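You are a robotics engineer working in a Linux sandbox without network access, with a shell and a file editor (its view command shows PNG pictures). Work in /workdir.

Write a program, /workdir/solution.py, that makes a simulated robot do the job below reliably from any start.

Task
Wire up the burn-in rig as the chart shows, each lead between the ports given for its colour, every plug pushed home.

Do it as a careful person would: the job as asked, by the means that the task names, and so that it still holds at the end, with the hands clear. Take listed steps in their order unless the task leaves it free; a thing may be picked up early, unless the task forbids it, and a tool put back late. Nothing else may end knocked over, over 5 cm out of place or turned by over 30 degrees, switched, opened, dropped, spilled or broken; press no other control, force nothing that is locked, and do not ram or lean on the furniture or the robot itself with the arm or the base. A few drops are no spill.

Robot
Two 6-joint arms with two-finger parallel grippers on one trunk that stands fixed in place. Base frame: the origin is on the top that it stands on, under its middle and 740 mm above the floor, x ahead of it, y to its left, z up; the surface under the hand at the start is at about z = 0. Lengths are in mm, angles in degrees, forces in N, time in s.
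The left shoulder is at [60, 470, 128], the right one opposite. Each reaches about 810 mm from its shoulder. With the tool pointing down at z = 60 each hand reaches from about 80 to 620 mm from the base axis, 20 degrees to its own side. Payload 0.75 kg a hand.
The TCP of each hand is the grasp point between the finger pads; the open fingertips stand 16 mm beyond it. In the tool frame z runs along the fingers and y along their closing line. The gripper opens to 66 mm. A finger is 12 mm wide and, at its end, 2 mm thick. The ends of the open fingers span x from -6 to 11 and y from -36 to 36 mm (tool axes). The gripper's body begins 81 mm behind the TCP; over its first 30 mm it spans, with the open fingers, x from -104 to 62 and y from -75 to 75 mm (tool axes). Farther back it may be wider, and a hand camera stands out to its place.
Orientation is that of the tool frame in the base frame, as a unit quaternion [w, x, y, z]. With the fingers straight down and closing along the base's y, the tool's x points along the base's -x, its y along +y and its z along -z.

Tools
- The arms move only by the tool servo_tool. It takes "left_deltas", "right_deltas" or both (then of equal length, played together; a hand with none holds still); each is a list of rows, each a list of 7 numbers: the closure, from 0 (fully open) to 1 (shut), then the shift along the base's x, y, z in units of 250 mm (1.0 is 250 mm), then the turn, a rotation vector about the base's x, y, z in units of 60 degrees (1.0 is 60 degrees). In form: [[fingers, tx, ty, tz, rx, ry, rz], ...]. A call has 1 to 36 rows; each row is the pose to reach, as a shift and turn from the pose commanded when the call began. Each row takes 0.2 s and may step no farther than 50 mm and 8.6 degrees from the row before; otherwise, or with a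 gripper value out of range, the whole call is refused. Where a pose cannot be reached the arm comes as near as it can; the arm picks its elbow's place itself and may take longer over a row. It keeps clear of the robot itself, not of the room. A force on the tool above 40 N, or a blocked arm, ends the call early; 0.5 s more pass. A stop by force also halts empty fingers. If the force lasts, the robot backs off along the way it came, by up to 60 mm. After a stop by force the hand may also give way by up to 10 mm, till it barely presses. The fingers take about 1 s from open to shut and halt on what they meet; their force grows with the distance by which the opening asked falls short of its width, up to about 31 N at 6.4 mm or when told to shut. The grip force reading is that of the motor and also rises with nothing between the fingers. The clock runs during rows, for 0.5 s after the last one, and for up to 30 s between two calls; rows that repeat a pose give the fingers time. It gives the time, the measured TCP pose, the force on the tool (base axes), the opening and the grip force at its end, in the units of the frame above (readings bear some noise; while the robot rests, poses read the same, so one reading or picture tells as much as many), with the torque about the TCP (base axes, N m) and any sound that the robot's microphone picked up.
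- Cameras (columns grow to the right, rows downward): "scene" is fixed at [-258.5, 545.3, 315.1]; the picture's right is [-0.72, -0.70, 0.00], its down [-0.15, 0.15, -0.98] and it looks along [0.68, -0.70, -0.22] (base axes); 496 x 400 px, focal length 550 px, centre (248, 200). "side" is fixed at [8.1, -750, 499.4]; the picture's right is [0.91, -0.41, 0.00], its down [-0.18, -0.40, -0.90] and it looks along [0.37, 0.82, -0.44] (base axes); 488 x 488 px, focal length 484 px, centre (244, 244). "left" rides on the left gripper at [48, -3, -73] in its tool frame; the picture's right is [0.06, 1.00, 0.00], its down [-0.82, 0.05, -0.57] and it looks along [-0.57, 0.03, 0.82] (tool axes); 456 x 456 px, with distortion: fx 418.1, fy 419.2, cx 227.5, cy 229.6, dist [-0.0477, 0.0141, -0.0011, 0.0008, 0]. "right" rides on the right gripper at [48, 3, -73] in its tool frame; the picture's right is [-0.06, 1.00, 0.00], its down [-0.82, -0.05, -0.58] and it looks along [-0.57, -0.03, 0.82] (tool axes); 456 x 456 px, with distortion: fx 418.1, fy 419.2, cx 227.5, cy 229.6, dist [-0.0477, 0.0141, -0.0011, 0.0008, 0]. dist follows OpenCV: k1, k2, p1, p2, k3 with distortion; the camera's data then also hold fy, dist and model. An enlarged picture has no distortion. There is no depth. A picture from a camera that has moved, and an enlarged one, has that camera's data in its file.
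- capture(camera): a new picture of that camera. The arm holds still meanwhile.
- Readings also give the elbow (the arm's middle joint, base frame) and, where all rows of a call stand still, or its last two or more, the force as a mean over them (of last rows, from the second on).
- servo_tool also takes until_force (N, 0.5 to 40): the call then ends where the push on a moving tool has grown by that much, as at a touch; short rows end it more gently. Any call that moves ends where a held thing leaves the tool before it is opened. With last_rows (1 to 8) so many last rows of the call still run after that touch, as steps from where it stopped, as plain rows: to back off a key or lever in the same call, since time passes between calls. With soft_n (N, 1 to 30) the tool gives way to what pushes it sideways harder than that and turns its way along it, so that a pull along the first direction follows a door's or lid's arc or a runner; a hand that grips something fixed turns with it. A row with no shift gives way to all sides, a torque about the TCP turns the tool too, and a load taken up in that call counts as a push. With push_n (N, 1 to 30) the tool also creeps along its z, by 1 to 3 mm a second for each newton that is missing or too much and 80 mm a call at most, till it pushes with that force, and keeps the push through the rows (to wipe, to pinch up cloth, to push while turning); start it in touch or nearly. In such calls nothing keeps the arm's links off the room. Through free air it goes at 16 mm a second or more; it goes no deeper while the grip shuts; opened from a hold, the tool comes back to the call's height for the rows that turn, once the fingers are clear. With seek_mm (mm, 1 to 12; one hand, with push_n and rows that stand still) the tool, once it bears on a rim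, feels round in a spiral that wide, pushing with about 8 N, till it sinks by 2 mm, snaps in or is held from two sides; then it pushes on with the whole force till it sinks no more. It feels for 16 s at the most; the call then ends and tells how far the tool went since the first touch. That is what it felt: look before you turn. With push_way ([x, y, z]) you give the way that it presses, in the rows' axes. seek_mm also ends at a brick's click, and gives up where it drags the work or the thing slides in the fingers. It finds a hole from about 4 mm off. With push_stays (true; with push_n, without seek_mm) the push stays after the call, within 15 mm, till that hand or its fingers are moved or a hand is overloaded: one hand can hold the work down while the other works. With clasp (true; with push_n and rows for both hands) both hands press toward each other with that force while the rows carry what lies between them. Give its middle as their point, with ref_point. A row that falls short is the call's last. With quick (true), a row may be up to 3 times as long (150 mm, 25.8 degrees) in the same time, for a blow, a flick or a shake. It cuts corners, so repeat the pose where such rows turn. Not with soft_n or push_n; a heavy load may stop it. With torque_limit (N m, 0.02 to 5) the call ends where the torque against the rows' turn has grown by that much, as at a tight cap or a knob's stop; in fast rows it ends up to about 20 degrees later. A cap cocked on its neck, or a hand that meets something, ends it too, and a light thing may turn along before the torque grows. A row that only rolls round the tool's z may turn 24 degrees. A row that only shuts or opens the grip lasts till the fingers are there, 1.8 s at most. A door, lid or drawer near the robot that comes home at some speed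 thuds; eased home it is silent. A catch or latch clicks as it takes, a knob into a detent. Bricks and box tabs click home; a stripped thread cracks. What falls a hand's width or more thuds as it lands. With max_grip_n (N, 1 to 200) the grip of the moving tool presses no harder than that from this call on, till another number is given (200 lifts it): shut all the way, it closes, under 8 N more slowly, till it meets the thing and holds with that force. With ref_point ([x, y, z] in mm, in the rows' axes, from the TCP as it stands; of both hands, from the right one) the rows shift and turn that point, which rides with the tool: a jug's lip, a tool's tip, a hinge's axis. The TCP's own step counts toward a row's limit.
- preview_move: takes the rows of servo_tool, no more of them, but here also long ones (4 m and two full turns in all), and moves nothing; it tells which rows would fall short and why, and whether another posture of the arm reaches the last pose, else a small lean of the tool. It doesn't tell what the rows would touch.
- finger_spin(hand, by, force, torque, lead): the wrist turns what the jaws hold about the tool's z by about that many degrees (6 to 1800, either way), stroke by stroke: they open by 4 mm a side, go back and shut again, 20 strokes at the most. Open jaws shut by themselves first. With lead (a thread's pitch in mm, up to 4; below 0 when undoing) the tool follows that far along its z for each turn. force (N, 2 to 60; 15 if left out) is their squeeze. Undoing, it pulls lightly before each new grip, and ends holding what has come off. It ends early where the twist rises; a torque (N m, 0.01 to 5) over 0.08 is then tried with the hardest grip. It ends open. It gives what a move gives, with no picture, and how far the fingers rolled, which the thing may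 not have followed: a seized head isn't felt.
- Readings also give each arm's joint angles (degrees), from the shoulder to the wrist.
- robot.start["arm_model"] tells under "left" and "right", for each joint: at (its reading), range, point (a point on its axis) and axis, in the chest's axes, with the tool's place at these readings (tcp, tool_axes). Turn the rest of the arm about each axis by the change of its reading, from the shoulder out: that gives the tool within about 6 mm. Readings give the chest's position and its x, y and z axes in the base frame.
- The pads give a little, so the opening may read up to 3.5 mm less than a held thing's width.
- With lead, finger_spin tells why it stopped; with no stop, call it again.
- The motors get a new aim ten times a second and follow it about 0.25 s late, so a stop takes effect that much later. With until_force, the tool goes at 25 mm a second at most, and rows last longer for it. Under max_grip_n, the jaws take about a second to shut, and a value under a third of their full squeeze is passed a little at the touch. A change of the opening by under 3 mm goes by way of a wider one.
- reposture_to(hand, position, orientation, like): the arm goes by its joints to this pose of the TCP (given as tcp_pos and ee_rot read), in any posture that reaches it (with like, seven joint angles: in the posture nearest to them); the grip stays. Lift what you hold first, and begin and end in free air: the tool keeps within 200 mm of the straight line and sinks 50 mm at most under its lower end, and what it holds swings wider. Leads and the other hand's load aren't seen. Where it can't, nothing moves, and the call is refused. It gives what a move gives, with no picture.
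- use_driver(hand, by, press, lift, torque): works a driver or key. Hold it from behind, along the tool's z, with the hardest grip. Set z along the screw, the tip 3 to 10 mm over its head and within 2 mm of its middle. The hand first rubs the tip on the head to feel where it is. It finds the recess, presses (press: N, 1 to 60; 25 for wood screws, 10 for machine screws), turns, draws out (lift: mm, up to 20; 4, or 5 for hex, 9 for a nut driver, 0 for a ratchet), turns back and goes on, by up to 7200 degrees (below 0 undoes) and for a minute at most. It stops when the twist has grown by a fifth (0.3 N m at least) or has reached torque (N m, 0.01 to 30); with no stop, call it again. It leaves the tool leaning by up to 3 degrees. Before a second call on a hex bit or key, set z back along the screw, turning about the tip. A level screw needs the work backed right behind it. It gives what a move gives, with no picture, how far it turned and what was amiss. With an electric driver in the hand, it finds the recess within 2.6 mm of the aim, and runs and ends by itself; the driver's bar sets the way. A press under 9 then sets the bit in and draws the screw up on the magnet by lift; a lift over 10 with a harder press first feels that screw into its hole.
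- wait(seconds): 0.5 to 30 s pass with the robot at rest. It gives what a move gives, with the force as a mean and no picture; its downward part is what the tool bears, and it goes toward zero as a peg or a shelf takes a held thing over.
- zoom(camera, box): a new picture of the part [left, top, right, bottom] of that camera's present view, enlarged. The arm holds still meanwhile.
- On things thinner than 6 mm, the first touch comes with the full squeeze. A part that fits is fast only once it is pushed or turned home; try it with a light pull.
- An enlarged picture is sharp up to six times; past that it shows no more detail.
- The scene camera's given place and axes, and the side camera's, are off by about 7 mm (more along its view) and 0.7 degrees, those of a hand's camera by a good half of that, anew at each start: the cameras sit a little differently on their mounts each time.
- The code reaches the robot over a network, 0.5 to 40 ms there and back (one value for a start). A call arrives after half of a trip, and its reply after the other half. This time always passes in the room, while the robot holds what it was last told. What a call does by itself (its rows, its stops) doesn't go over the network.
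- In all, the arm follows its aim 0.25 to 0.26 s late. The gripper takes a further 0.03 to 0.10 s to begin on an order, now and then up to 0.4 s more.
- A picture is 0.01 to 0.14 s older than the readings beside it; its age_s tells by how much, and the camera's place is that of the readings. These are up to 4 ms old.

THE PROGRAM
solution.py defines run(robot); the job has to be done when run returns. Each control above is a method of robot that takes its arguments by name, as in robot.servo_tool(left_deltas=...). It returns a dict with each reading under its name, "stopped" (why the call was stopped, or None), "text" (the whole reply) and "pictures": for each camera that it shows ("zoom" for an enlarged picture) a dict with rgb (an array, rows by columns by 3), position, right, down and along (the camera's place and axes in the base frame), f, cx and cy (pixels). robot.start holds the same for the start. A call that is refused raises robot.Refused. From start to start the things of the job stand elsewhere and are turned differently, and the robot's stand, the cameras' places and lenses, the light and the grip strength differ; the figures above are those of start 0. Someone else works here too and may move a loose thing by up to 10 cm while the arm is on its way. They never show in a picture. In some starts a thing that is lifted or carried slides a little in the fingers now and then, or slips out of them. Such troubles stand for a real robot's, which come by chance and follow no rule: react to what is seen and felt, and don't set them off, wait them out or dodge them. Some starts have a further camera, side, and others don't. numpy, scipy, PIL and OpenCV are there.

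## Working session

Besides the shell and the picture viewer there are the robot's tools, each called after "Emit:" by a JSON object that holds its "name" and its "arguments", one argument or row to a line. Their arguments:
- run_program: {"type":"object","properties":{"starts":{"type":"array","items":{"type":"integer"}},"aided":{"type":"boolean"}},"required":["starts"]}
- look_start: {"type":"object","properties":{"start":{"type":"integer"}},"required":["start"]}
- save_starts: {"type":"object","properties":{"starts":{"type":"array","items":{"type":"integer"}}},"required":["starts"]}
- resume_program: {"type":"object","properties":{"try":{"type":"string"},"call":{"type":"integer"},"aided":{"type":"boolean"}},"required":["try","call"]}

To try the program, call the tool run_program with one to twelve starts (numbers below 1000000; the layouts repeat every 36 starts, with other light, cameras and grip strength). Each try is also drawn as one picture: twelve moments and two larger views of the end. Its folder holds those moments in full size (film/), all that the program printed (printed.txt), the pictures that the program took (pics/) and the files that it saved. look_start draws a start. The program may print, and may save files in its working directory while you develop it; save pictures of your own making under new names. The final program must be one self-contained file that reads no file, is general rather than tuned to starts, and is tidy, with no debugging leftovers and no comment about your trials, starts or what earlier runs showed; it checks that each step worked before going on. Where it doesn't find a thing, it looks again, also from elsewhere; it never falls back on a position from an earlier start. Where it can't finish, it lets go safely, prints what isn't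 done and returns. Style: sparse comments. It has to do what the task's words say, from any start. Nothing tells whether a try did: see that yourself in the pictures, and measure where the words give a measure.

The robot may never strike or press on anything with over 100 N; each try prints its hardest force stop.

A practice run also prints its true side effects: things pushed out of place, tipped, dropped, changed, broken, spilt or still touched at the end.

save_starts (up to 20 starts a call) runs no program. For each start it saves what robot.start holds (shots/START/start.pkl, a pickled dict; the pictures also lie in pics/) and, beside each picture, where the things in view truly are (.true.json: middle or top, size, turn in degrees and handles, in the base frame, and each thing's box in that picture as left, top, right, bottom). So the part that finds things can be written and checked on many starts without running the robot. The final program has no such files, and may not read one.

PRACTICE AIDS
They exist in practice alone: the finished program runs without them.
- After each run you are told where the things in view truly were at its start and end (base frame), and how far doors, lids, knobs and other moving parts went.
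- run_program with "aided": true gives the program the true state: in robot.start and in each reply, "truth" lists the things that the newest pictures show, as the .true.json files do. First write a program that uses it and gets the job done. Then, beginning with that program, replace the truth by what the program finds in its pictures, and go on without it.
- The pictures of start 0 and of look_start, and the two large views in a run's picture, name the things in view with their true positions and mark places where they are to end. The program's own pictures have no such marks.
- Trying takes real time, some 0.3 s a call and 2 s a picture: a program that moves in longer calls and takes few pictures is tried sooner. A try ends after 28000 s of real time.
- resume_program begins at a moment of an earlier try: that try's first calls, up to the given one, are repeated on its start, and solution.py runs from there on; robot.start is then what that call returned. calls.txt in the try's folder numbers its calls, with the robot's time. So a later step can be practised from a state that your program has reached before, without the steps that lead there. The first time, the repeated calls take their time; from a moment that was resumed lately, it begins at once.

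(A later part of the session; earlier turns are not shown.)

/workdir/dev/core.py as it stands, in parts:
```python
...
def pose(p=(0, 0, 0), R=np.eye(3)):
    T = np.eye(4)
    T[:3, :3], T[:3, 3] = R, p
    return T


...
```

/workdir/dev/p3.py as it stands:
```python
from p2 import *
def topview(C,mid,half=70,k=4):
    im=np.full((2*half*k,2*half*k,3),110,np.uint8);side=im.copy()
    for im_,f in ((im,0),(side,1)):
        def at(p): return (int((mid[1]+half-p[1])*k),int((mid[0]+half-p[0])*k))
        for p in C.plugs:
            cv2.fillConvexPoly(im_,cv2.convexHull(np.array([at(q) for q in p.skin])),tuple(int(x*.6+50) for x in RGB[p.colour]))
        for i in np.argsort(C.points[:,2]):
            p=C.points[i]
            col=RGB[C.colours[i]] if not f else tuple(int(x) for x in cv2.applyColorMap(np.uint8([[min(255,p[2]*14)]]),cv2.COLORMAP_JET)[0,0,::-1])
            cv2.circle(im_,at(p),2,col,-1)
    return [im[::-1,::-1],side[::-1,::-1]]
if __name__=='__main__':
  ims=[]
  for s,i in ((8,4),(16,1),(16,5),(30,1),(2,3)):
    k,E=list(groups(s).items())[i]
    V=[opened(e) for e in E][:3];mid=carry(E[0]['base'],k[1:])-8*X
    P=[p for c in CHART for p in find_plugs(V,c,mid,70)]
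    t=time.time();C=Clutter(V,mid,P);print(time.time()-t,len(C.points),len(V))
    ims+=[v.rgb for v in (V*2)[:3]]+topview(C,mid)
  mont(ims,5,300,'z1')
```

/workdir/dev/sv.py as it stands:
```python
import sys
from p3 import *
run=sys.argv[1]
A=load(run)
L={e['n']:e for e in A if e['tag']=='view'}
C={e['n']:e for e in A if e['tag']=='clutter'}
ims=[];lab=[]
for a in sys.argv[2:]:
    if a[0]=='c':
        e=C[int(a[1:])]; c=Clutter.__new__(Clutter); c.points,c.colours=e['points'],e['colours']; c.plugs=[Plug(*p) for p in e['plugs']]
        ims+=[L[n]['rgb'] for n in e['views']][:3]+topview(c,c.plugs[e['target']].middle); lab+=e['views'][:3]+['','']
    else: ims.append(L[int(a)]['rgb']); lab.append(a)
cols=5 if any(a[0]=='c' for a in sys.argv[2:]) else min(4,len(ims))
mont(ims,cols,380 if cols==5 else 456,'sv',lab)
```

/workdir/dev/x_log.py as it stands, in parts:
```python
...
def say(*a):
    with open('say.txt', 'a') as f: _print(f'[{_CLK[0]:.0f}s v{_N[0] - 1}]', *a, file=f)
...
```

```bash
cd /workdir && cp -r src old/src_v2 && grep -v "press\|in hand \[[^!]*$" runs/013_start2/say.txt | cut -c1-230 | uniq -f2 | head -120
```

```text
[36s v11] begin [-416.2   82.4   -4.8]
[61s v20] survey blac(-102,120,-13) blac(-108,159,-15) reda(-114,-9,-9) redc(-118,-55,-9) yela(-71,260,15) yelc(-85,221,20) blua(-66,-91,-14) bluc(-76,-137,-14) grek(-50,-26,-3) grek(-48,20,-3) whik(-61,-243,13) whik(-72,-198,13)
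[92s v23] HANDLE right blue usb-a [-67.1, -92.3, 4.9] y-15 r1 p-0 m0.96 f1.00 HUB 3 trap 0.0 real 206
[92s v23]   pick tilt 25 yaw -15 low 0.8 gap 29 run 0 back 0 cost 0.0 harm 0.0
[100s v24]   down [-70.6 -91.4  19. ] [ 0.6  0.1  0.3  0.2  0.2 -0. ] [-0.4  1.4  0.9]
[101s v24]   grip 15.9 low 0.4
[114s v25]   text None ['heard: snap']
[117s v25]   SEATED HUB 3 1
[142s v34] survey blac(-102,119,-13) blac(-107,159,-15) reda(-114,-9,-9) redc(-118,-55,-9) yela(-71,260,15) yelc(-85,221,20) bluc(-74,-134,-37) grek(-50,-26,-3) grek(-47,20,-3) whik(-61,-242,13) whik(-72,-198,13)
[162s v37] HANDLE right blue usb-c [-73.8, -134.5, 4.5] y-40 r2 p-0 m0.97 f1.00 LOGGER USB trap 0.0 real 317
[162s v37]   pick tilt 25 yaw -40 low 0.8 gap 25 run 0 back 0 cost 0.0 harm 0.0
[169s v38]   down [ -76.6 -132.1   19. ] [ 0.5  0.5 -0.7  0.1 -0.  -0.1] [0.8 1.6 1.5]
[170s v38]   grip 12.0 low -0.2
[182s v39]   text None ['heard: snap']
[185s v39]   SEATED LOGGER USB 2
[210s v48] survey blac(-102,119,-13) blac(-107,159,-14) reda(-114,-9,-9) redc(-118,-55,-9) yela(-71,260,15) yelc(-85,221,19) grek(-50,-26,-3) grek(-48,20,-3) whik(-61,-242,13) whik(-72,-198,14)
[227s v51] HANDLE right white jack [-61.3, -242.3, 4.9] y14 r-6 p-0 m0.97 f1.00 LOGGER B trap 0.0 real 436
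[227s v51]   pick tilt 25 yaw 14 low 0.8 gap 23 run 0 back 0 cost 0.0 harm 0.0
[234s v52]   down [ -64.9 -243.2   19. ] [ 0.6  0.4 -0.1  0.2 -0.1 -0.1] [-1.8 -1.7  0.8]
[235s v52]   grip 9.9 low 0.9
[247s v53]   text None ['heard: snap']
[251s v53]   SEATED LOGGER B 3
[261s v56] HANDLE right white jack [-71.8, -197.1, 5.1] y12 r-1 p-0 m0.97 f1.00 DOCK B SENSE trap 0.0 real 499
[261s v56]   pick tilt 25 yaw 12 low 0.8 gap 23 run 0 back 0 cost 0.0 harm 0.0
[270s v57]   down [ -75.3 -197.8   19. ] [1.7 0.4 0.  0.2 0.  0. ] [-1.4 -1.6  1. ]
[271s v57]   grip 9.9 low 1.1
[290s v58]   text None ['heard: snap']
[293s v58]   SEATED DOCK B SENSE 4
[317s v67] survey blac(-102,119,-13) blac(-107,159,-15) reda(-114,-9,-9) redc(-118,-55,-9) yela(-70,260,15) yelc(-84,221,20) grek(-48,20,-3) grek(-50,-26,-3)
[333s v70] HANDLE right green jack [-47.1, 19.6, 4.6] y-3 r1 p1 m0.99 f1.00 LOGGER A trap 0.2 real 630
[333s v70]   pick tilt 25 yaw -3 low 0.8 gap 23 run 0 back 0 cost 0.0 harm 0.0
[341s v71]   down [-50.8  19.8  19. ] [0.4 1.3 0.9 0.1 0.2 0.1] [-1.5 -2.5  0.6]
[342s v71]   grip 9.9 low 1.8
[358s v72]   !! push failed
[411s v76]   !! NOT SEATED LOGGER A 4
[422s v76]   LAY grek(-75,-76,-30,m0.00) crowding 0.0
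[448s v85] survey blac(-102,119,-13) blac(-107,159,-15) reda(-113,-42,29) redc(-85,-96,33) yela(-71,260,15) yelc(-85,221,19) grek(-36,-28,21) grek(-50,-66,-3)
[468s v88] HANDLE right red usb-a [-113.2, -42.4, 4.6] y29 r1 p-0 m0.88 f0.97 HUB 1 trap 0.2 real 965
[468s v88]   pick tilt 15 yaw 29 low 0.8 gap 25.5 run 26 back 0 cost 1.6 harm 0.2
[476s v89]   down [-92.  -28.6  18.5] [-0.3  0.2 -0.3 -0.1 -0.1 -0. ] [ 0.1 -0.   1.8]
[479s v89]   grip 15.9 low -0.6
[491s v89]   LAY reda(-126,54,30,m0.00) crowding 0.0
[516s v98] survey blac(-102,119,-13) blac(-107,159,-15) reda(-123,45,37) redc(-78,-93,4) yela(-71,260,15) yelc(-85,221,20) grek(-46,-48,-5) grek(-48,-31,9)
[537s v101] HANDLE right green jack [-46.5, -48.1, 6.9] y-5 r0 p9 m0.88 f0.88 LOGGER A trap 0.0 real 1131
[537s v101]   pick tilt 25 yaw -5 low 3.0 gap 19.5 run 0 back 0 cost 0.7 harm 0.1
[547s v102]   down [-45.4 -50.   21.2] [-0.7  0.1  0.6  0.   0.1  0.1] [-2.8 -2.5  1.1]
[548s v102]   grip 9.9 low 3.8
[567s v103]   text None ['heard: snap']
[570s v103]   SEATED LOGGER A 5
[581s v106] HANDLE right green jack [-40.4, -37.9, 5.3] y52 r1 p0 m0.96 f1.00 DOCK A SENSE trap 0.0 real 1212
[581s v106]   pick tilt 25 yaw 52 low 0.8 gap 23 run 0 back 0 cost 0.0 harm 0.0
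[591s v107]   down [-42.6 -40.7  19. ] [-0.6  0.8  0.9  0.1  0.1  0.3] [-2.3 -1.5  1.3]
[592s v107]   grip 9.9 low 1.9
[613s v108]   text None ['heard: snap']
[616s v108]   SEATED DOCK A SENSE 6
[641s v117] survey blac(-103,120,-13) blac(-108,159,-15) reda(-106,-1,76) redc(-60,-93,36) yela(-71,260,15) yelc(-85,221,19)
[657s v120] HANDLE right red usb-a [-105.6, -1.0, 4.9] y78 r0 p0 m0.97 f1.00 HUB 1 trap 0.2 real 1340
[657s v120]   pick tilt 25 yaw 78 low 0.8 gap 29 run 0 back 0 cost 0.0 harm 0.0
[666s v121]   down [-106.4   -4.5   19. ] [ 0.5  0.5 -0.3 -0.1 -0.2  0.2] [-1.4 -2.1 -0.1]
[666s v121]   grip 15.9 low 0.9
[679s v121]   LAY reda(-109,90,0,m0.00) crowding 0.0
[704s v130] survey blac(-102,119,-14) blac(-107,159,-15) reda(-97,99,25) redc(-8,-67,78) yela(-71,260,15) yelc(-85,221,20)
[724s v133] HANDLE right red usb-c [-8.7, -67.0, 4.8] y77 r-14 p1 m0.89 f1.00 DOCK A IN trap 0.0 real 1475
[724s v133]   TUG
[731s v133]   down [ -60.6 -136.    15.9] [ 0.4  0.3  0.7 -0.1 -0.  -0. ] [0.1 0.2 2.2]
[732s v133]   grip 1.4 low -0.2
[740s v133]   text stopped in row 5 (right hand): the force on the tool passed its limit at 40 N (the readings are from after the stop); the commanded pose is now the measured one ['heard: pop', 'stops so far: 1, the hardest at 40
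[740s v133] !! Trying again: the right arm was stopped: stopped in row 5 (right hand): the force on the tool passed its limit at 40 N (the readings are from after the stop); the commanded pose is now the measured one
[742s v133]   text None ['stops so far: 1, the hardest at 40 N']
[764s v142] survey blac(-102,119,-13) blac(-107,159,-15) reda(-58,109,38) redc(-15,-38,7) yela(-71,260,15) yelc(-85,221,20)
[773s v142]   text None ['stops so far: 1, the hardest at 40 N']
[782s v145] HANDLE right red usb-c [-15.5, -37.6, 4.2] y7 r4 p1 m0.92 f0.99 DOCK A IN trap 0.0 real 1589
[782s v145]   TUG
[786s v145]   text None ['stops so far: 1, the hardest at 40 N']
[790s v145]   down [-58.6 -43.3  15.9] [ 1.4  0.8  0.2  0.  -0.1 -0.2] [-0.6 -0.1  5.2]
[792s v145]   text None ['stops so far: 1, the hardest at 40 N']
[792s v145]   grip 2.2 low -0.4
[794s v145]   text None ['stops so far: 1, the hardest at 40 N']
[822s v154] survey blac(-102,119,-13) blac(-107,159,-14) reda(-57,114,27) redc(-45,1,0) yela(-70,260,15) yelc(-84,221,20)
[830s v154]   text None ['stops so far: 1, the hardest at 40 N']
[836s v157] HANDLE left red usb-a [-57.2, 114.3, 5.1] y27 r2 p0 m0.98 f1.00 HUB 1 trap 0.0 real 1691
[836s v157]   pick tilt 25 yaw 27 low 0.8 gap 29 run 0 back 0 cost 0.0 harm 0.0
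[840s v157]   text None ['stops so far: 1, the hardest at 40 N']
[843s v158]   down [-60.4 112.7  19. ] [-0.8 -0.2  0.1  0.1  0.   0.1] [ 0.3 -1.   1.8]
[844s v158]   text None ['stops so far: 1, the hardest at 40 N']
[844s v158]   grip 15.9 low 0.8
[845s v158]   text None ['stops so far: 1, the hardest at 40 N']
[857s v159]   text None ['heard: snap', 'stops so far: 1, the hardest at 40 N']
[858s v159]   text None ['stops so far: 1, the hardest at 40 N']
[860s v159]   SEATED HUB 1 7
[863s v159]   text None ['stops so far: 1, the hardest at 40 N']
[885s v168] survey blac(-103,120,-13) blac(-107,159,-15) redc(-22,-2,-10) yela(-70,260,15) yelc(-85,221,20)
[896s v168]   text None ['stops so far: 1, the hardest at 40 N']
[902s v171] HANDLE right red usb-c [-22.4, -1.4, 4.6] y-9 r0 p1 m0.96 f1.00 DOCK A IN trap 0.0 real 1815
[902s v171]   pick tilt 25 yaw -9 low 0.8 gap 23 run 0 back 0 cost 0.4 harm 0.0
[906s v171]   text None ['stops so far: 1, the hardest at 40 N']
[910s v172]   down [-30.7   1.   19. ] [0.7 1.1 0.3 0.1 0.1 0. ] [-2.1 -3.3  0.3]
[911s v172]   text None ['stops so far: 1, the hardest at 40 N']
[911s v172]   grip 12.0 low 1.4
[913s v172]   text None ['stops so far: 1, the hardest at 40 N']
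[914s v172]   text stopped in row 2 (right hand): the held thing left the tool; the commanded pose is now the measured one ['stops so far: 1, the hardest at 40 N', 'stopped in row 2 (right hand): the held thing left the tool; the 
[914s v172] !! Trying again: the right arm was stopped: stopped in row 2 (right hand): the held thing left the tool; the commanded pose is now the measured one
[915s v172]   text None ['stops so far: 1, the hardest at 40 N']
[942s v181] survey blac(-103,119,-13) blac(-107,159,-15) redc(-17,-3,-13) yela(-71,260,15) yelc(-85,221,20)
[950s v181]   text None ['stops so far: 1, the hardest at 40 N']
[960s v184] HANDLE right red usb-c [-17.3, -3.2, 5.2] y-13 r3 p1 m0.96 f1.00 DOCK A IN trap 0.0 real 1898
[960s v184]   pick tilt 32 yaw -13 low 0.9 gap 23 run 0 back 28.5 cost 0.9 harm 0.0
[965s v184]   text None ['stops so far: 1, the hardest at 40 N']
[968s v185]   down [-27.4   0.2  19.1] [-0.2  1.5  0.4  0.2 -0.   0.3] [-2.5 -2.3  1.1]
[969s v185]   text None ['stops so far: 1, the hardest at 40 N']
[969s v185]   grip 12.0 low 1.5
[970s v185]   text None ['stops so far: 1, the hardest at 40 N']
[974s v186]   in hand [ 3.4 -0.1 -2.3 -0.   0.1  0.4]  !! slid
[976s v186]   text None ['stops so far: 1, the hardest at 40 N']
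[986s v186]   text None ['heard: snap', 'stops so far: 1, the hardest at 40 N']
[987s v186]   text None ['stops so far: 1, the hardest at 40 N']
[989s v186]   SEATED DOCK A IN 8
[992s v186]   text None ['stops so far: 1, the hardest at 40 N']
[1015s v195] survey blac(-103,119,-13) blac(-107,159,-15) yela(-70,260,15) yelc(-84,221,20)
[1022s v195]   text None ['stops so far: 1, the hardest at 40 N']
```

View /workdir/runs/013_start2/film.png

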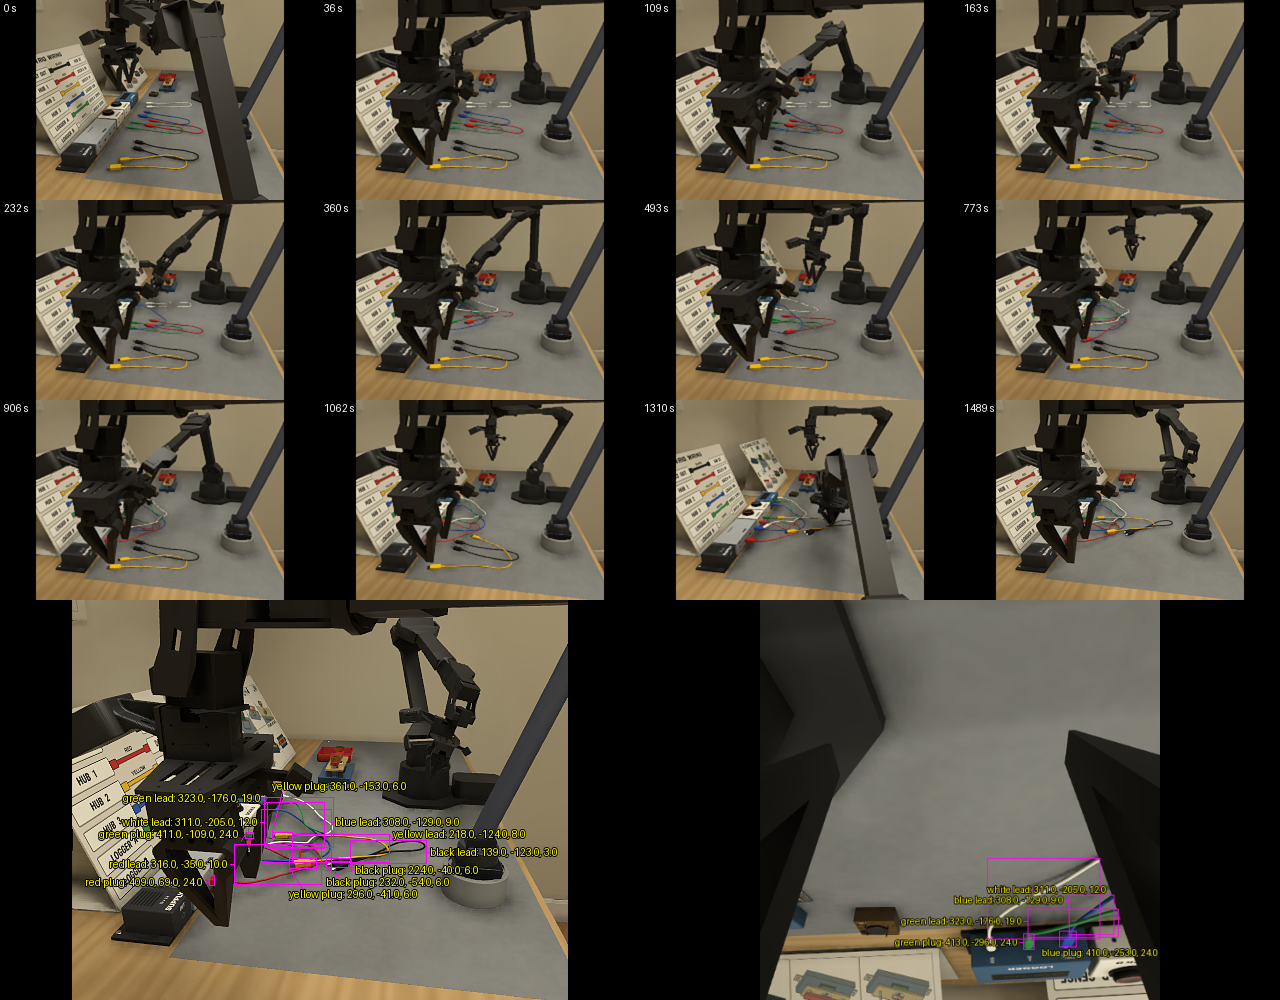

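```bash
cd /workdir && cat > dev/lg.sh <<'EOF'
#!/bin/bash
# lg.sh RUN from to
awk -v a=${2:-0} -v b=${3:-99999} '{t=substr($1,2)+0} t>=a && t<=b' /workdir/runs/$1/say.txt | sed "s/, 'stops so far[^']*'//; s/(the readings are.*//; s/; the commanded pose.*//" | grep -v "press\|in hand \[[^!]*$\|text None \['stops\|text None \['heard: snap'\]\|  down " | cut -c1-200 | uniq -f2
EOF
chmod +x dev/lg.sh; dev/lg.sh 013_start2 1015; echo; awk '{t=substr($1,2)+0} t>=340 && t<=412' runs/013_start2/say.txt
```

```text
[1015s v195] survey blac(-103,119,-13) blac(-107,159,-15) yela(-70,260,15) yelc(-84,221,20)
[1028s v198] HANDLE left yellow usb-c [-84.4, 220.4, 3.7] y20 r-3 p1 m0.97 f1.00 DOCK B IN trap 0.0 real 2019
[1028s v198]   pick tilt 25 yaw 20 low 0.8 gap 25 run 0 back 0 cost 0.0 harm 0.0
[1037s v199]   grip 12.0 low 0.1
[1050s v199]   LAY yelc(-160,80,0,m0.00) crowding 0.0
[1075s v208] survey blac(-103,119,-13) blac(-107,159,-15) yela(-71,260,16) yelc(-153,78,-23)
[1091s v211] HANDLE left yellow usb-a [-70.8, 259.7, 4.4] y16 r-1 p-0 m0.96 f1.00 HUB 2 trap 0.0 real 2123
[1091s v211]   pick tilt 25 yaw 16 low 0.8 gap 29 run 0 back 0 cost 0.0 harm 0.0
[1100s v212]   grip 15.9 low 0.2
[1115s v213]   SEATED HUB 2 9
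[1129s v216] HANDLE right yellow usb-c [-147.1, 61.6, 4.1] y-23 r-1 p0 m0.97 f1.00 DOCK B IN trap 0.0 real 2189
[1129s v216]   pick tilt 25 yaw -23 low 0.8 gap 25 run 0 back 23.5 cost 0.3 harm 0.0
[1138s v217]   grip 12.0 low 0.6
[1161s v218]   SEATED DOCK B IN 10
[1186s v227] survey blac(-48,-382,104,m0.60) blac(-109,118,-27,m0.50)
[1203s v230] !! moved in inspect
[1219s v233] HANDLE left black dc [-109.2, 118.4, 6.7] y-26 r-7 p-5 m0.47 f0.67 HUB DC trap 0.0 real 2346
[1219s v233]   pick tilt 25 yaw -26 low 1.5 gap 22 run 0 back 28.0 cost 0.5 harm 0.0
[1231s v234]   grip 0.0 low 11.1
[1231s v234] !! Trying again: the fingers closed to 0.0 mm on the black plug
[1259s v243] survey blac(-114,107,51) blac(-48,-383,100,m0.56)
[1273s v246] !! moved in inspect
[1289s v249] HANDLE left black dc [-113.7, 106.4, 6.3] y52 r-8 p4 m0.76 f0.75 HUB DC trap 0.0 real 2457
[1289s v249]   TUG
[1304s v249]   grip 2.1 low 0.9
[1308s v249]   text None ['heard: pop, pop']
[1338s v258] survey blac(-48,-382,98,m0.59) !! missing ['black']
[1353s v261] !! moved in inspect
[1353s v261] !! search 0
[1353s v261] check 2
[1371s v265] checked False
[1396s v274] survey blac(-48,-382,107,m0.59) !! missing ['black']
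[1436s v283] !! search 1
[1436s v283] check 2
[1448s v287] checked False
[1474s v296] survey blac(-44,-393,101,m0.66) blac(-316,-294,-37,m0.53)
[1484s v298] !! Trying again: row 1 steps farther than a row can; nothing moved
[1484s v298] !! Stopped: row 1 steps farther than a row can; nothing moved
[1484s v298] !! Not done: black lead to SUPPLY OUT, black lead to HUB DC
[1484s v298] END real 2789

[341s v71]   down [-50.8  19.8  19. ] [0.4 1.3 0.9 0.1 0.2 0.1] [-1.5 -2.5  0.6]
[342s v71]   grip 9.9 low 1.8
[349s v72]   in hand [-0.7  0.1 -0.9 -0.  -3.  -0.8]  
[353s v72]   press 3.0 [-12.4   0.4  -2.9   0.1   0.7   0. ] [-13.8  -2.2   0.7]
[354s v72]   press 6.0 [-12.4   0.3  -3.    0.1   0.9  -0.2] [-14.3  -1.   -1.7]
[356s v72]   press 9.0 [-12.2   0.3  -3.3   0.1   1.1  -0.3] [-18.3  -0.9   0.1]
[357s v72]   press 12.0 [-12.1   0.2  -3.4   0.    1.1  -0.6] [-20.4   2.2  -2. ]
[358s v72]   press 15.0 [-11.5   0.1  -3.4  -0.    1.   -0.6] [-22.8   1.6  -3.1]
[358s v72]   !! push failed
[360s v73]   in hand [-0.4 -0.1 -0.3 -0.1 -1.6 -0.1]  
[364s v73]   press 3.0 [-12.2   1.7  -0.9   0.1   1.   -0.4] [-11.4   1.1   1.6]
[365s v73]   press 6.0 [-12.1   1.4  -1.   -0.    1.   -0.2] [-16.1  -2.1   2.1]
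[366s v73]   press 9.0 [-11.9   1.4  -1.4   0.1   1.1  -0. ] [-20.2  -1.3   1.3]
[368s v73]   press 12.0 [-11.6   1.4  -1.7  -0.    1.1   0.1] [-22.8  -0.1  -1.2]
[369s v73]   press 15.0 [-11.3   1.5  -1.9   0.1   1.2  -0.4] [-22.8   1.9  -3.2]
[369s v73]   !! push failed
[370s v74]   in hand [ 0.1 -0.1  0.1 -0.1 -2.1 -0.2]  
[376s v74]   press 3.0 [-11.3   1.7  -2.    0.    0.7   0.2] [-13.6  -1.3   1.4]
[377s v74]   press 6.0 [-11.1   2.   -2.3   0.3   0.9   0. ] [-16.3  -0.5   0.8]
[379s v74]   press 9.0 [-11.    1.9  -2.7   0.2   1.    0. ] [-20.5   0.2   0.7]
[380s v74]   press 12.0 [-10.6   1.7  -3.5   0.2   1.1  -0.1] [-22.7   3.7  -0.8]
[381s v74]   press 15.0 [-10.2   1.6  -3.8   0.2   1.1  -0.2] [-23.3   1.4  -2.5]
[381s v74]   !! push failed
[383s v75]   in hand [ 0.1 -0.1 -0.1 -0.1 -0.9 -0.2]  
[392s v75]   press 3.0 [-10.2   0.7  -0.7  -0.3   0.7  -0.1] [-12.6  -1.6   3. ]
[393s v75]   press 6.0 [-9.9  0.8 -1.9 -0.3  1.   0.1] [-16.5  -2.    1.4]
[395s v75]   press 9.0 [-9.8  0.9 -2.  -0.2  1.  -0.4] [-18.6   0.9   0.1]
[396s v75]   press 12.0 [-9.1  0.8 -2.6 -0.2  1.1 -0.3] [-21.    1.8  -1.9]
[397s v75]   press 15.0 [-8.9  0.8 -2.7 -0.1  1.1 -0.6] [-21.8   1.2  -2.3]
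[397s v75]   !! push failed
[399s v76]   in hand [ 0.1 -0.1 -0.1 -0.1 -1.5 -0.4]  
[403s v76]   press 3.0 [-9.1 -1.5 -1.3 -0.1  0.9  0.2] [-13.8  -0.3   2. ]
[404s v76]   press 6.0 [-8.7 -1.3 -1.7 -0.1  1.2 -0.2] [-16.1  -2.6  -0.1]
[406s v76]   press 9.0 [-8.6 -1.2 -1.9  0.   1.2 -0.4] [-19.4  -2.7   1. ]
[407s v76]   press 12.0 [-8.3 -1.2 -2.1  0.1  1.3 -0.6] [-21.6   0.2  -1.4]
[408s v76]   press 15.0 [-7.8 -1.2 -2.8 -0.1  1.3 -0.4] [-24.1  -0.1  -2.5]
[408s v76]   !! push failed
[411s v76]   !! NOT SEATED LOGGER A 4
```

```bash
cd /workdir/dev && python3 sv.py 013_start2 72 73 74 76 218 219 220 221 222 223 224 225
```

```text
(no output)
```

View /workdir/v/sv.png

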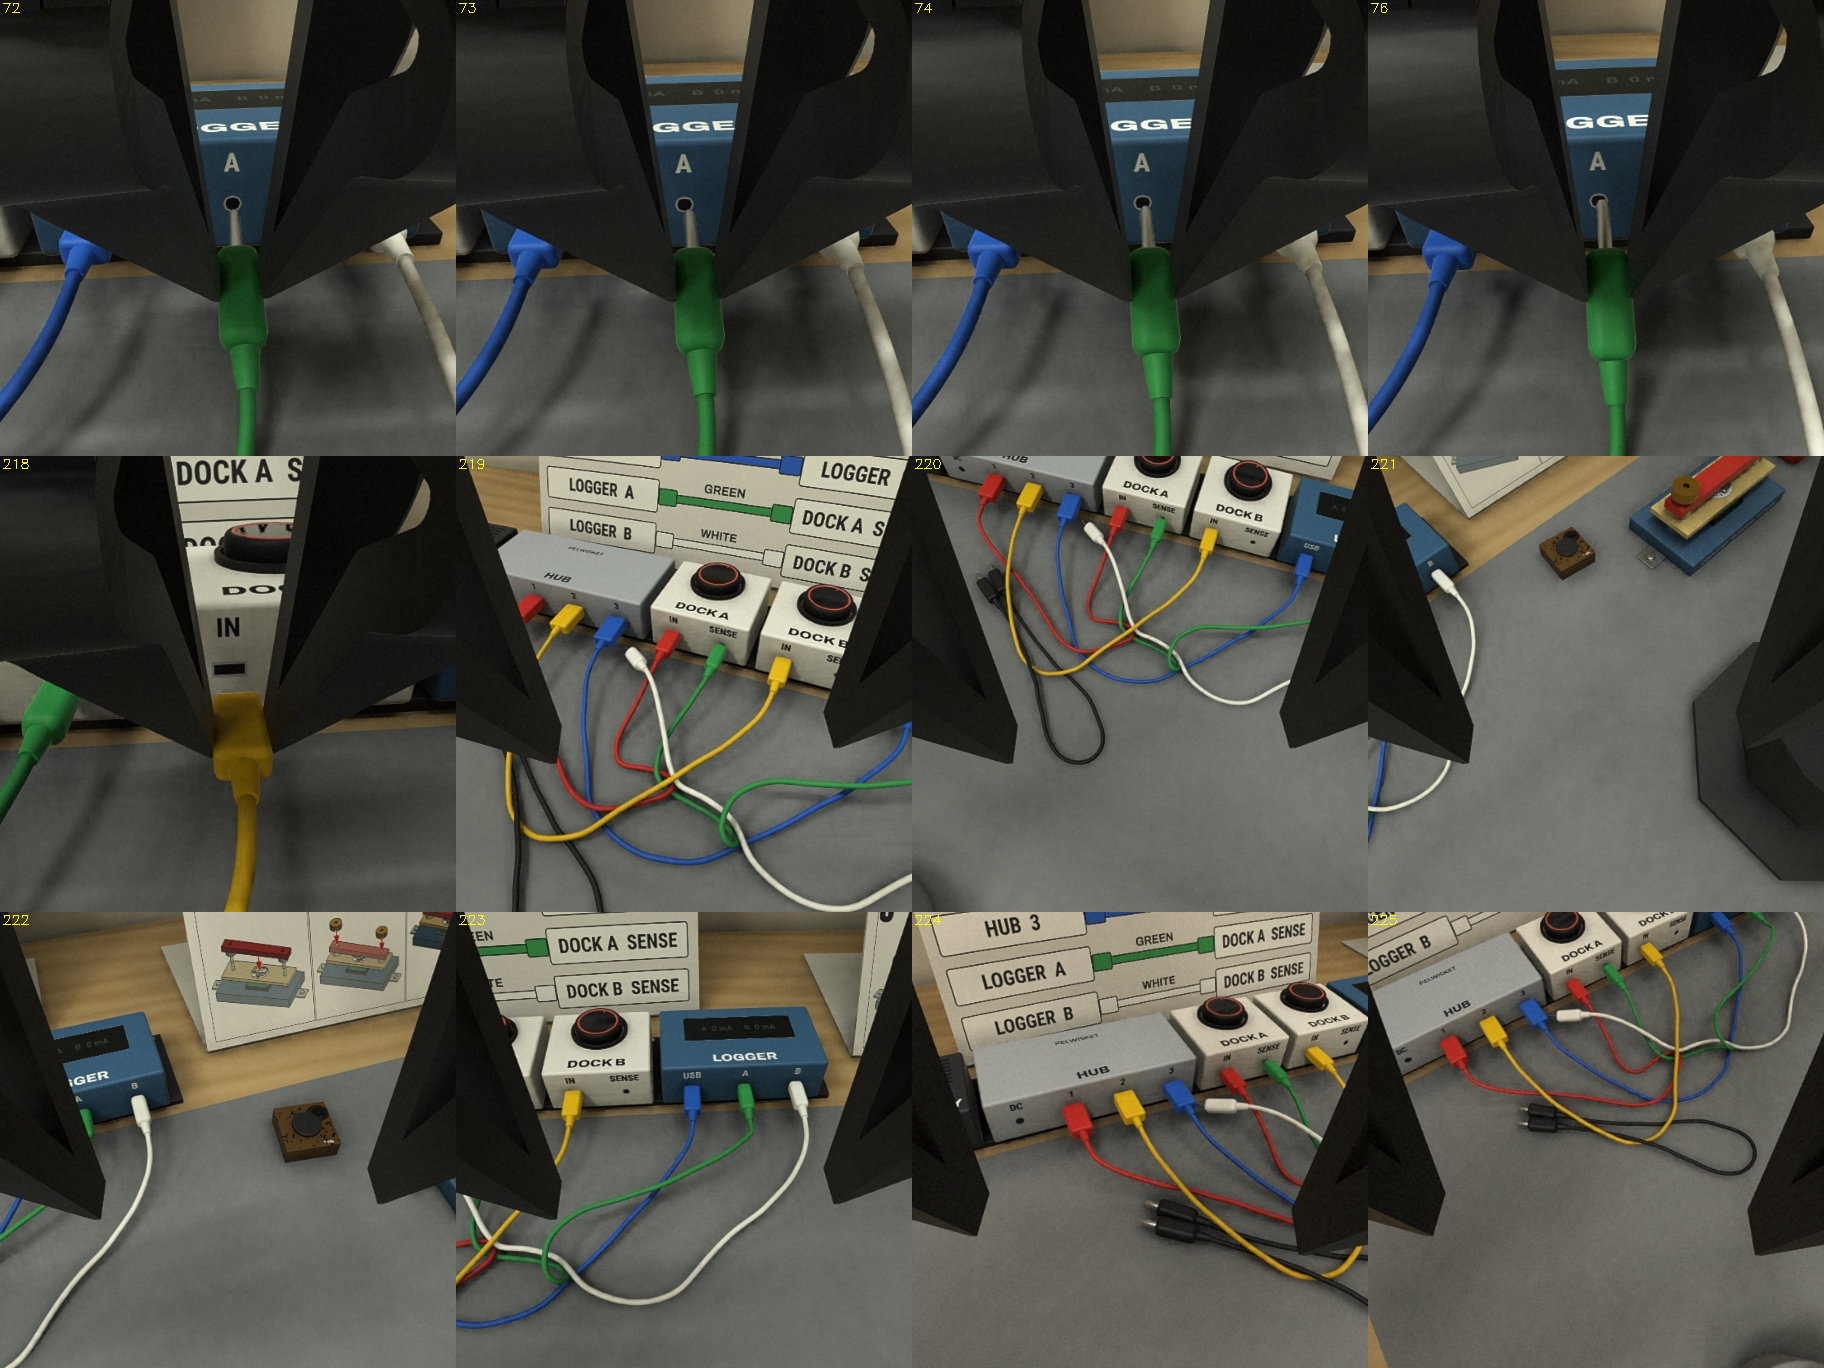

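```bash
cd /workdir && dev/lg.sh 013_start3 | grep -v "  grip\|  pick tilt 25.*cost 0.0" | sed 's/ trap 0.0//; s/ real [0-9]*//'
```

```text
[37s v11] begin [-474.8   32.2   -4.3]
[62s v20] survey blac(-104,168,-32) blac(-133,134,-23) reda(-46,-45,-21) redc(-60,-88,-20) yela(-73,272,14) yelc(-54,228,17) blua(-146,-114,20) bluc(-128,-157,21) grek(-126,6,-27) grek(-105,47,-27) wh
[89s v23] HANDLE left red usb-a [-45.7, -44.5, 5.3] y-21 r2 p0 m0.99 f1.00 HUB 1
[117s v25]   SEATED HUB 1 1
[130s v28] HANDLE right red usb-c [-58.4, -85.0, 4.5] y-42 r3 p-0 m0.98 f1.00 DOCK A IN
[161s v30]   SEATED DOCK A IN 2
[185s v39] survey blac(-103,168,-32) blac(-132,134,-23) yela(-73,272,14) yelc(-53,228,17) blua(-146,-114,20) bluc(-127,-157,20) grek(-126,6,-27) grek(-105,47,-27) whik(-97,-231,15) whik(-85,-276,15)
[203s v42] HANDLE right green jack [-125.4, 5.8, 4.3] y-27 r4 p1 m0.95 f1.00 LOGGER A
[229s v44]   SEATED LOGGER A 3
[239s v47] HANDLE right green jack [-95.1, 36.1, 5.0] y61 r-1 p0 m0.85 f0.96 DOCK A SENSE
[239s v47]   pick tilt 25 yaw 61 low 0.8 gap 23 run 26 back 0 cost 0.9 harm 0.0
[272s v49]   SEATED DOCK A SENSE 4
[296s v58] survey blac(-103,168,-32) blac(-133,134,-24) yela(-73,273,14) yelc(-53,229,17) blua(-146,-114,20) bluc(-128,-157,20) whik(-97,-231,15) whik(-84,-276,15)
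[311s v61] HANDLE left yellow usb-c [-53.5, 228.4, 3.8] y18 r-2 p0 m0.96 f1.00 DOCK B IN
[330s v62]   LAY yelc(-75,80,0,m0.00) crowding 0.0
[354s v71] survey blac(-48,-382,100,m0.59) blac(-130,134,-15,m0.61) yela(-72,272,18) yelc(-65,80,-26) blua(-146,-114,20) bluc(-127,-157,20) whik(-97,-231,15) whik(-84,-276,16)
[373s v74] HANDLE left yellow usb-c [-64.1, 79.3, 7.1] y-26 r-1 p-13 m0.95 f1.00 DOCK B IN
[393s v75]   LAY yelc(-75,71,0,m0.00) crowding 0.0
[417s v84] survey blac(-138,110,-33) blac(-48,-382,99,m0.57) yela(-72,272,22) yelc(-66,69,-29) blua(-145,-114,20) bluc(-128,-157,20) whik(-97,-231,15) whik(-84,-276,16)
[438s v87] HANDLE left yellow usb-c [-65.4, 68.8, 5.8] y-29 r0 p-8 m0.94 f1.00 DOCK B IN
[459s v88]   LAY yelc(-75,62,0,m0.00) crowding 0.0
[484s v97] survey blac(-49,-381,107,m0.61) yela(-72,272,26) yelc(-64,61,-31) blua(-146,-114,20) bluc(-128,-157,21) whik(-97,-231,15) whik(-85,-276,16) !! missing ['black']
[503s v100] HANDLE left yellow usb-a [-72.7, 271.2, 4.6] y26 r-0 p0 m0.95 f1.00 HUB 2
[528s v102]   SEATED HUB 2 5
[552s v111] survey blac(-49,-381,107,m0.61) yelc(-60,60,-31) blua(-145,-114,20) bluc(-128,-157,20) whik(-97,-231,15) whik(-85,-275,15) !! missing ['black']
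[570s v114] HANDLE left yellow usb-c [-59.5, 60.4, 6.6] y-31 r-2 p-8 m0.93 f1.00 DOCK B IN trap 0.2
[590s v115]   LAY yelc(-75,-82,-30,m0.00) crowding 0.0
[615s v124] survey blac(-48,-382,104,m0.61) blac(-93,30,-20) yelc(-76,-84,-54) blua(-145,-114,20) bluc(-127,-157,20) whik(-85,-276,15) whik(-97,-231,15)
[630s v127] HANDLE right yellow usb-c [-77.8, -83.8, 8.2] y-57 r73 p-5 m0.97 f1.00 DOCK B IN
[630s v127]   pick tilt 3 yaw -57 low 2.0 gap 21 run 0 back 0 cost 0.0 harm 0.0
[651s v128]   LAY yelc(-92,-82,0,m0.00) crowding 0.0
[663s v131] HANDLE right yellow usb-c [-90.5, -92.9, 6.7] y-44 r89 p-2 m0.83 f1.00 DOCK B IN
[690s v140] survey blac(-98,16,-25) blac(-48,-381,105,m0.60) yelc(-90,-93,-42,EDGE) blua(-145,-114,21) bluc(-127,-157,21) whik(-97,-231,15) whik(-84,-276,15)
[708s v143] HANDLE right yellow usb-c [-90.4, -92.4, 6.5] y-44 r95 p-3 m0.95 f1.00 DOCK B IN
[708s v143]   pick tilt 3 yaw -44 low 0.8 gap 21 run 0 back 0 cost 0.0 harm 0.0
[727s v144]   LAY yelc(-92,-91,0,m0.00) crowding 0.0
[738s v147] HANDLE right yellow usb-c [-92.0, -101.9, 6.4] y-47 r89 p-1 m0.85 f1.00 DOCK B IN
[766s v156] survey blac(-97,3,-31) blac(-142,30,130) yelc(-92,-102,-44,EDGE) blua(-145,-114,21) bluc(-127,-157,20) whik(-96,-231,15) whik(-84,-276,15)
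[782s v159] HANDLE left black dc [-97.4, 2.6, 5.3] y-31 r2 p-0 m0.80 f0.67 SUPPLY OUT
[782s v159]   TUG
[800s v159]   text None ['heard: pop']
[829s v168] survey blac(-48,-381,106,m0.61) yelc(-162,-63,-37,EDGE,m0.69) blua(-146,-114,21) bluc(-128,-157,21) whik(-97,-231,15) whik(-84,-276,15) !! missing ['black']
[847s v171] !! moved in inspect
[863s v174] HANDLE right yellow usb-c [-162.4, -62.7, 12.5] y-31 r55 p-28 m0.55 f1.00 DOCK B IN
[863s v174]   pick tilt 3 yaw -31 low 6.3 gap 21 run 0 back 0 cost 0.0 harm 0.0
[891s v176]   SEATED DOCK B IN 6
[915s v185] survey blac(-247,-26,-144) blac(-169,-52,-85) blua(-146,-114,21) bluc(-127,-157,21) whik(-96,-231,15) whik(-84,-276,15)
[931s v188] HANDLE right blue usb-c [-127.5, -157.0, 4.4] y21 r2 p-0 m0.90 f1.00 LOGGER USB
[931s v188]   pick tilt 3 yaw 21 low 0.8 gap 23 run 0 back 0 cost 0.5 harm 0.1
[956s v190]   SEATED LOGGER USB 7
[966s v193] HANDLE right blue usb-a [-145.8, -114.1, 5.2] y20 r2 p-0 m0.97 f1.00 HUB 3 trap 0.2
[966s v193]   pick tilt 32 yaw 20 low 0.8 gap 29 run 0 back 0 cost 0.1 harm 0.0
[993s v195]   SEATED HUB 3 8
[1019s v204] survey blac(-246,-26,-144) blac(-162,-53,-81) whik(-84,-276,15) whik(-97,-231,15)
[1036s v207] HANDLE right white jack [-97.1, -231.3, 4.7] y16 r-3 p-1 m0.96 f0.97 DOCK B SENSE
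[1062s v209]   SEATED DOCK B SENSE 9
[1072s v212] HANDLE right white jack [-80.0, -270.1, 4.9] y-26 r1 p-0 m0.96 f1.00 LOGGER B
[1101s v214]   SEATED LOGGER B 10
[1127s v223] survey blac(-246,-27,-145) blac(-163,-53,-81)
[1142s v226] HANDLE left black dc [-246.6, -27.0, 5.3] y-144 r7 p-1 m0.91 f0.80 SUPPLY OUT
[1170s v228]   SEATED SUPPLY OUT 11
[1182s v231] HANDLE left black dc [-162.2, -52.6, 6.1] y-81 r0 p0 m0.84 f0.60 HUB DC
[1210s v240] survey blac(-162,-52,-81)
[1230s v243] !! moved in inspect
[1230s v243] !! search 0
[1230s v243] check 1
[1237s v245] checked False
[1262s v254] survey blac(-162,-53,-81)
[1281s v257] !! moved in inspect
[1281s v257] !! search 1
[1281s v257] check 1
[1288s v259] checked False
[1314s v268] survey blac(-45,-392,99,m0.59)
[1328s v271] !! moved in inspect
[1328s v271] !! search 2
[1328s v271] check 1
[1340s v273] checked False
[1366s v282] survey blac(-161,-52,-81)
[1385s v285] !! moved in inspect
[1385s v285] !! search 3
[1385s v285] check 1
[1392s v287] checked False
[1418s v296] survey blac(-161,-52,-81)
[1437s v299] !! moved in inspect
[1437s v299] !! search 4
[1437s v299] check 1
[1444s v301] checked False
[1470s v310] survey blac(-161,-53,-78,m0.63)
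[1490s v313] !! moved in inspect
[1490s v313] !! search 5
[1490s v313] check 1
[1496s v315] checked False
[1522s v324] survey blac(-161,-52,-82)
[1540s v327] !! moved in inspect
[1540s v327] !! search 6
[1540s v327] check 1
[1547s v329] checked False
[1573s v338] survey blac(-161,-52,-81)
[1592s v341] !! moved in inspect
[1592s v341] !! search 7
[1592s v341] check 1
[1598s v343] checked False
[1624s v352] survey blac(-161,-52,-73,m0.65)
[1642s v355] !! moved in inspect
[1642s v355] !! search 8
[1642s v355] check 1
[1649s v357] checked False
[1674s v366] survey blac(-161,-52,-82)
[1692s v369] !! moved in inspect
[1692s v369] check 11
[1705s v373] HANDLE left red usb-a [-17.1, 147.7, 24.4] y13 r2 p1 m0.96 f1.00 HUB 1
[1705s v373]   pick tilt 15 yaw 13 low 23.1 gap 25.5 run 0 back 23.0 cost 3.8 harm 2.0
[1714s v374]   text None ['heard: pop']
[1734s v375]   SEATED HUB 1 11
[1734s v375] checked False
[1734s v375] check 11
[1810s v397] checked False
[1810s v397] check 10
[1879s v417] checked True
[1883s v417] !! Not done: black lead to HUB DC, red lead to DOCK A IN
[1883s v417] END
```

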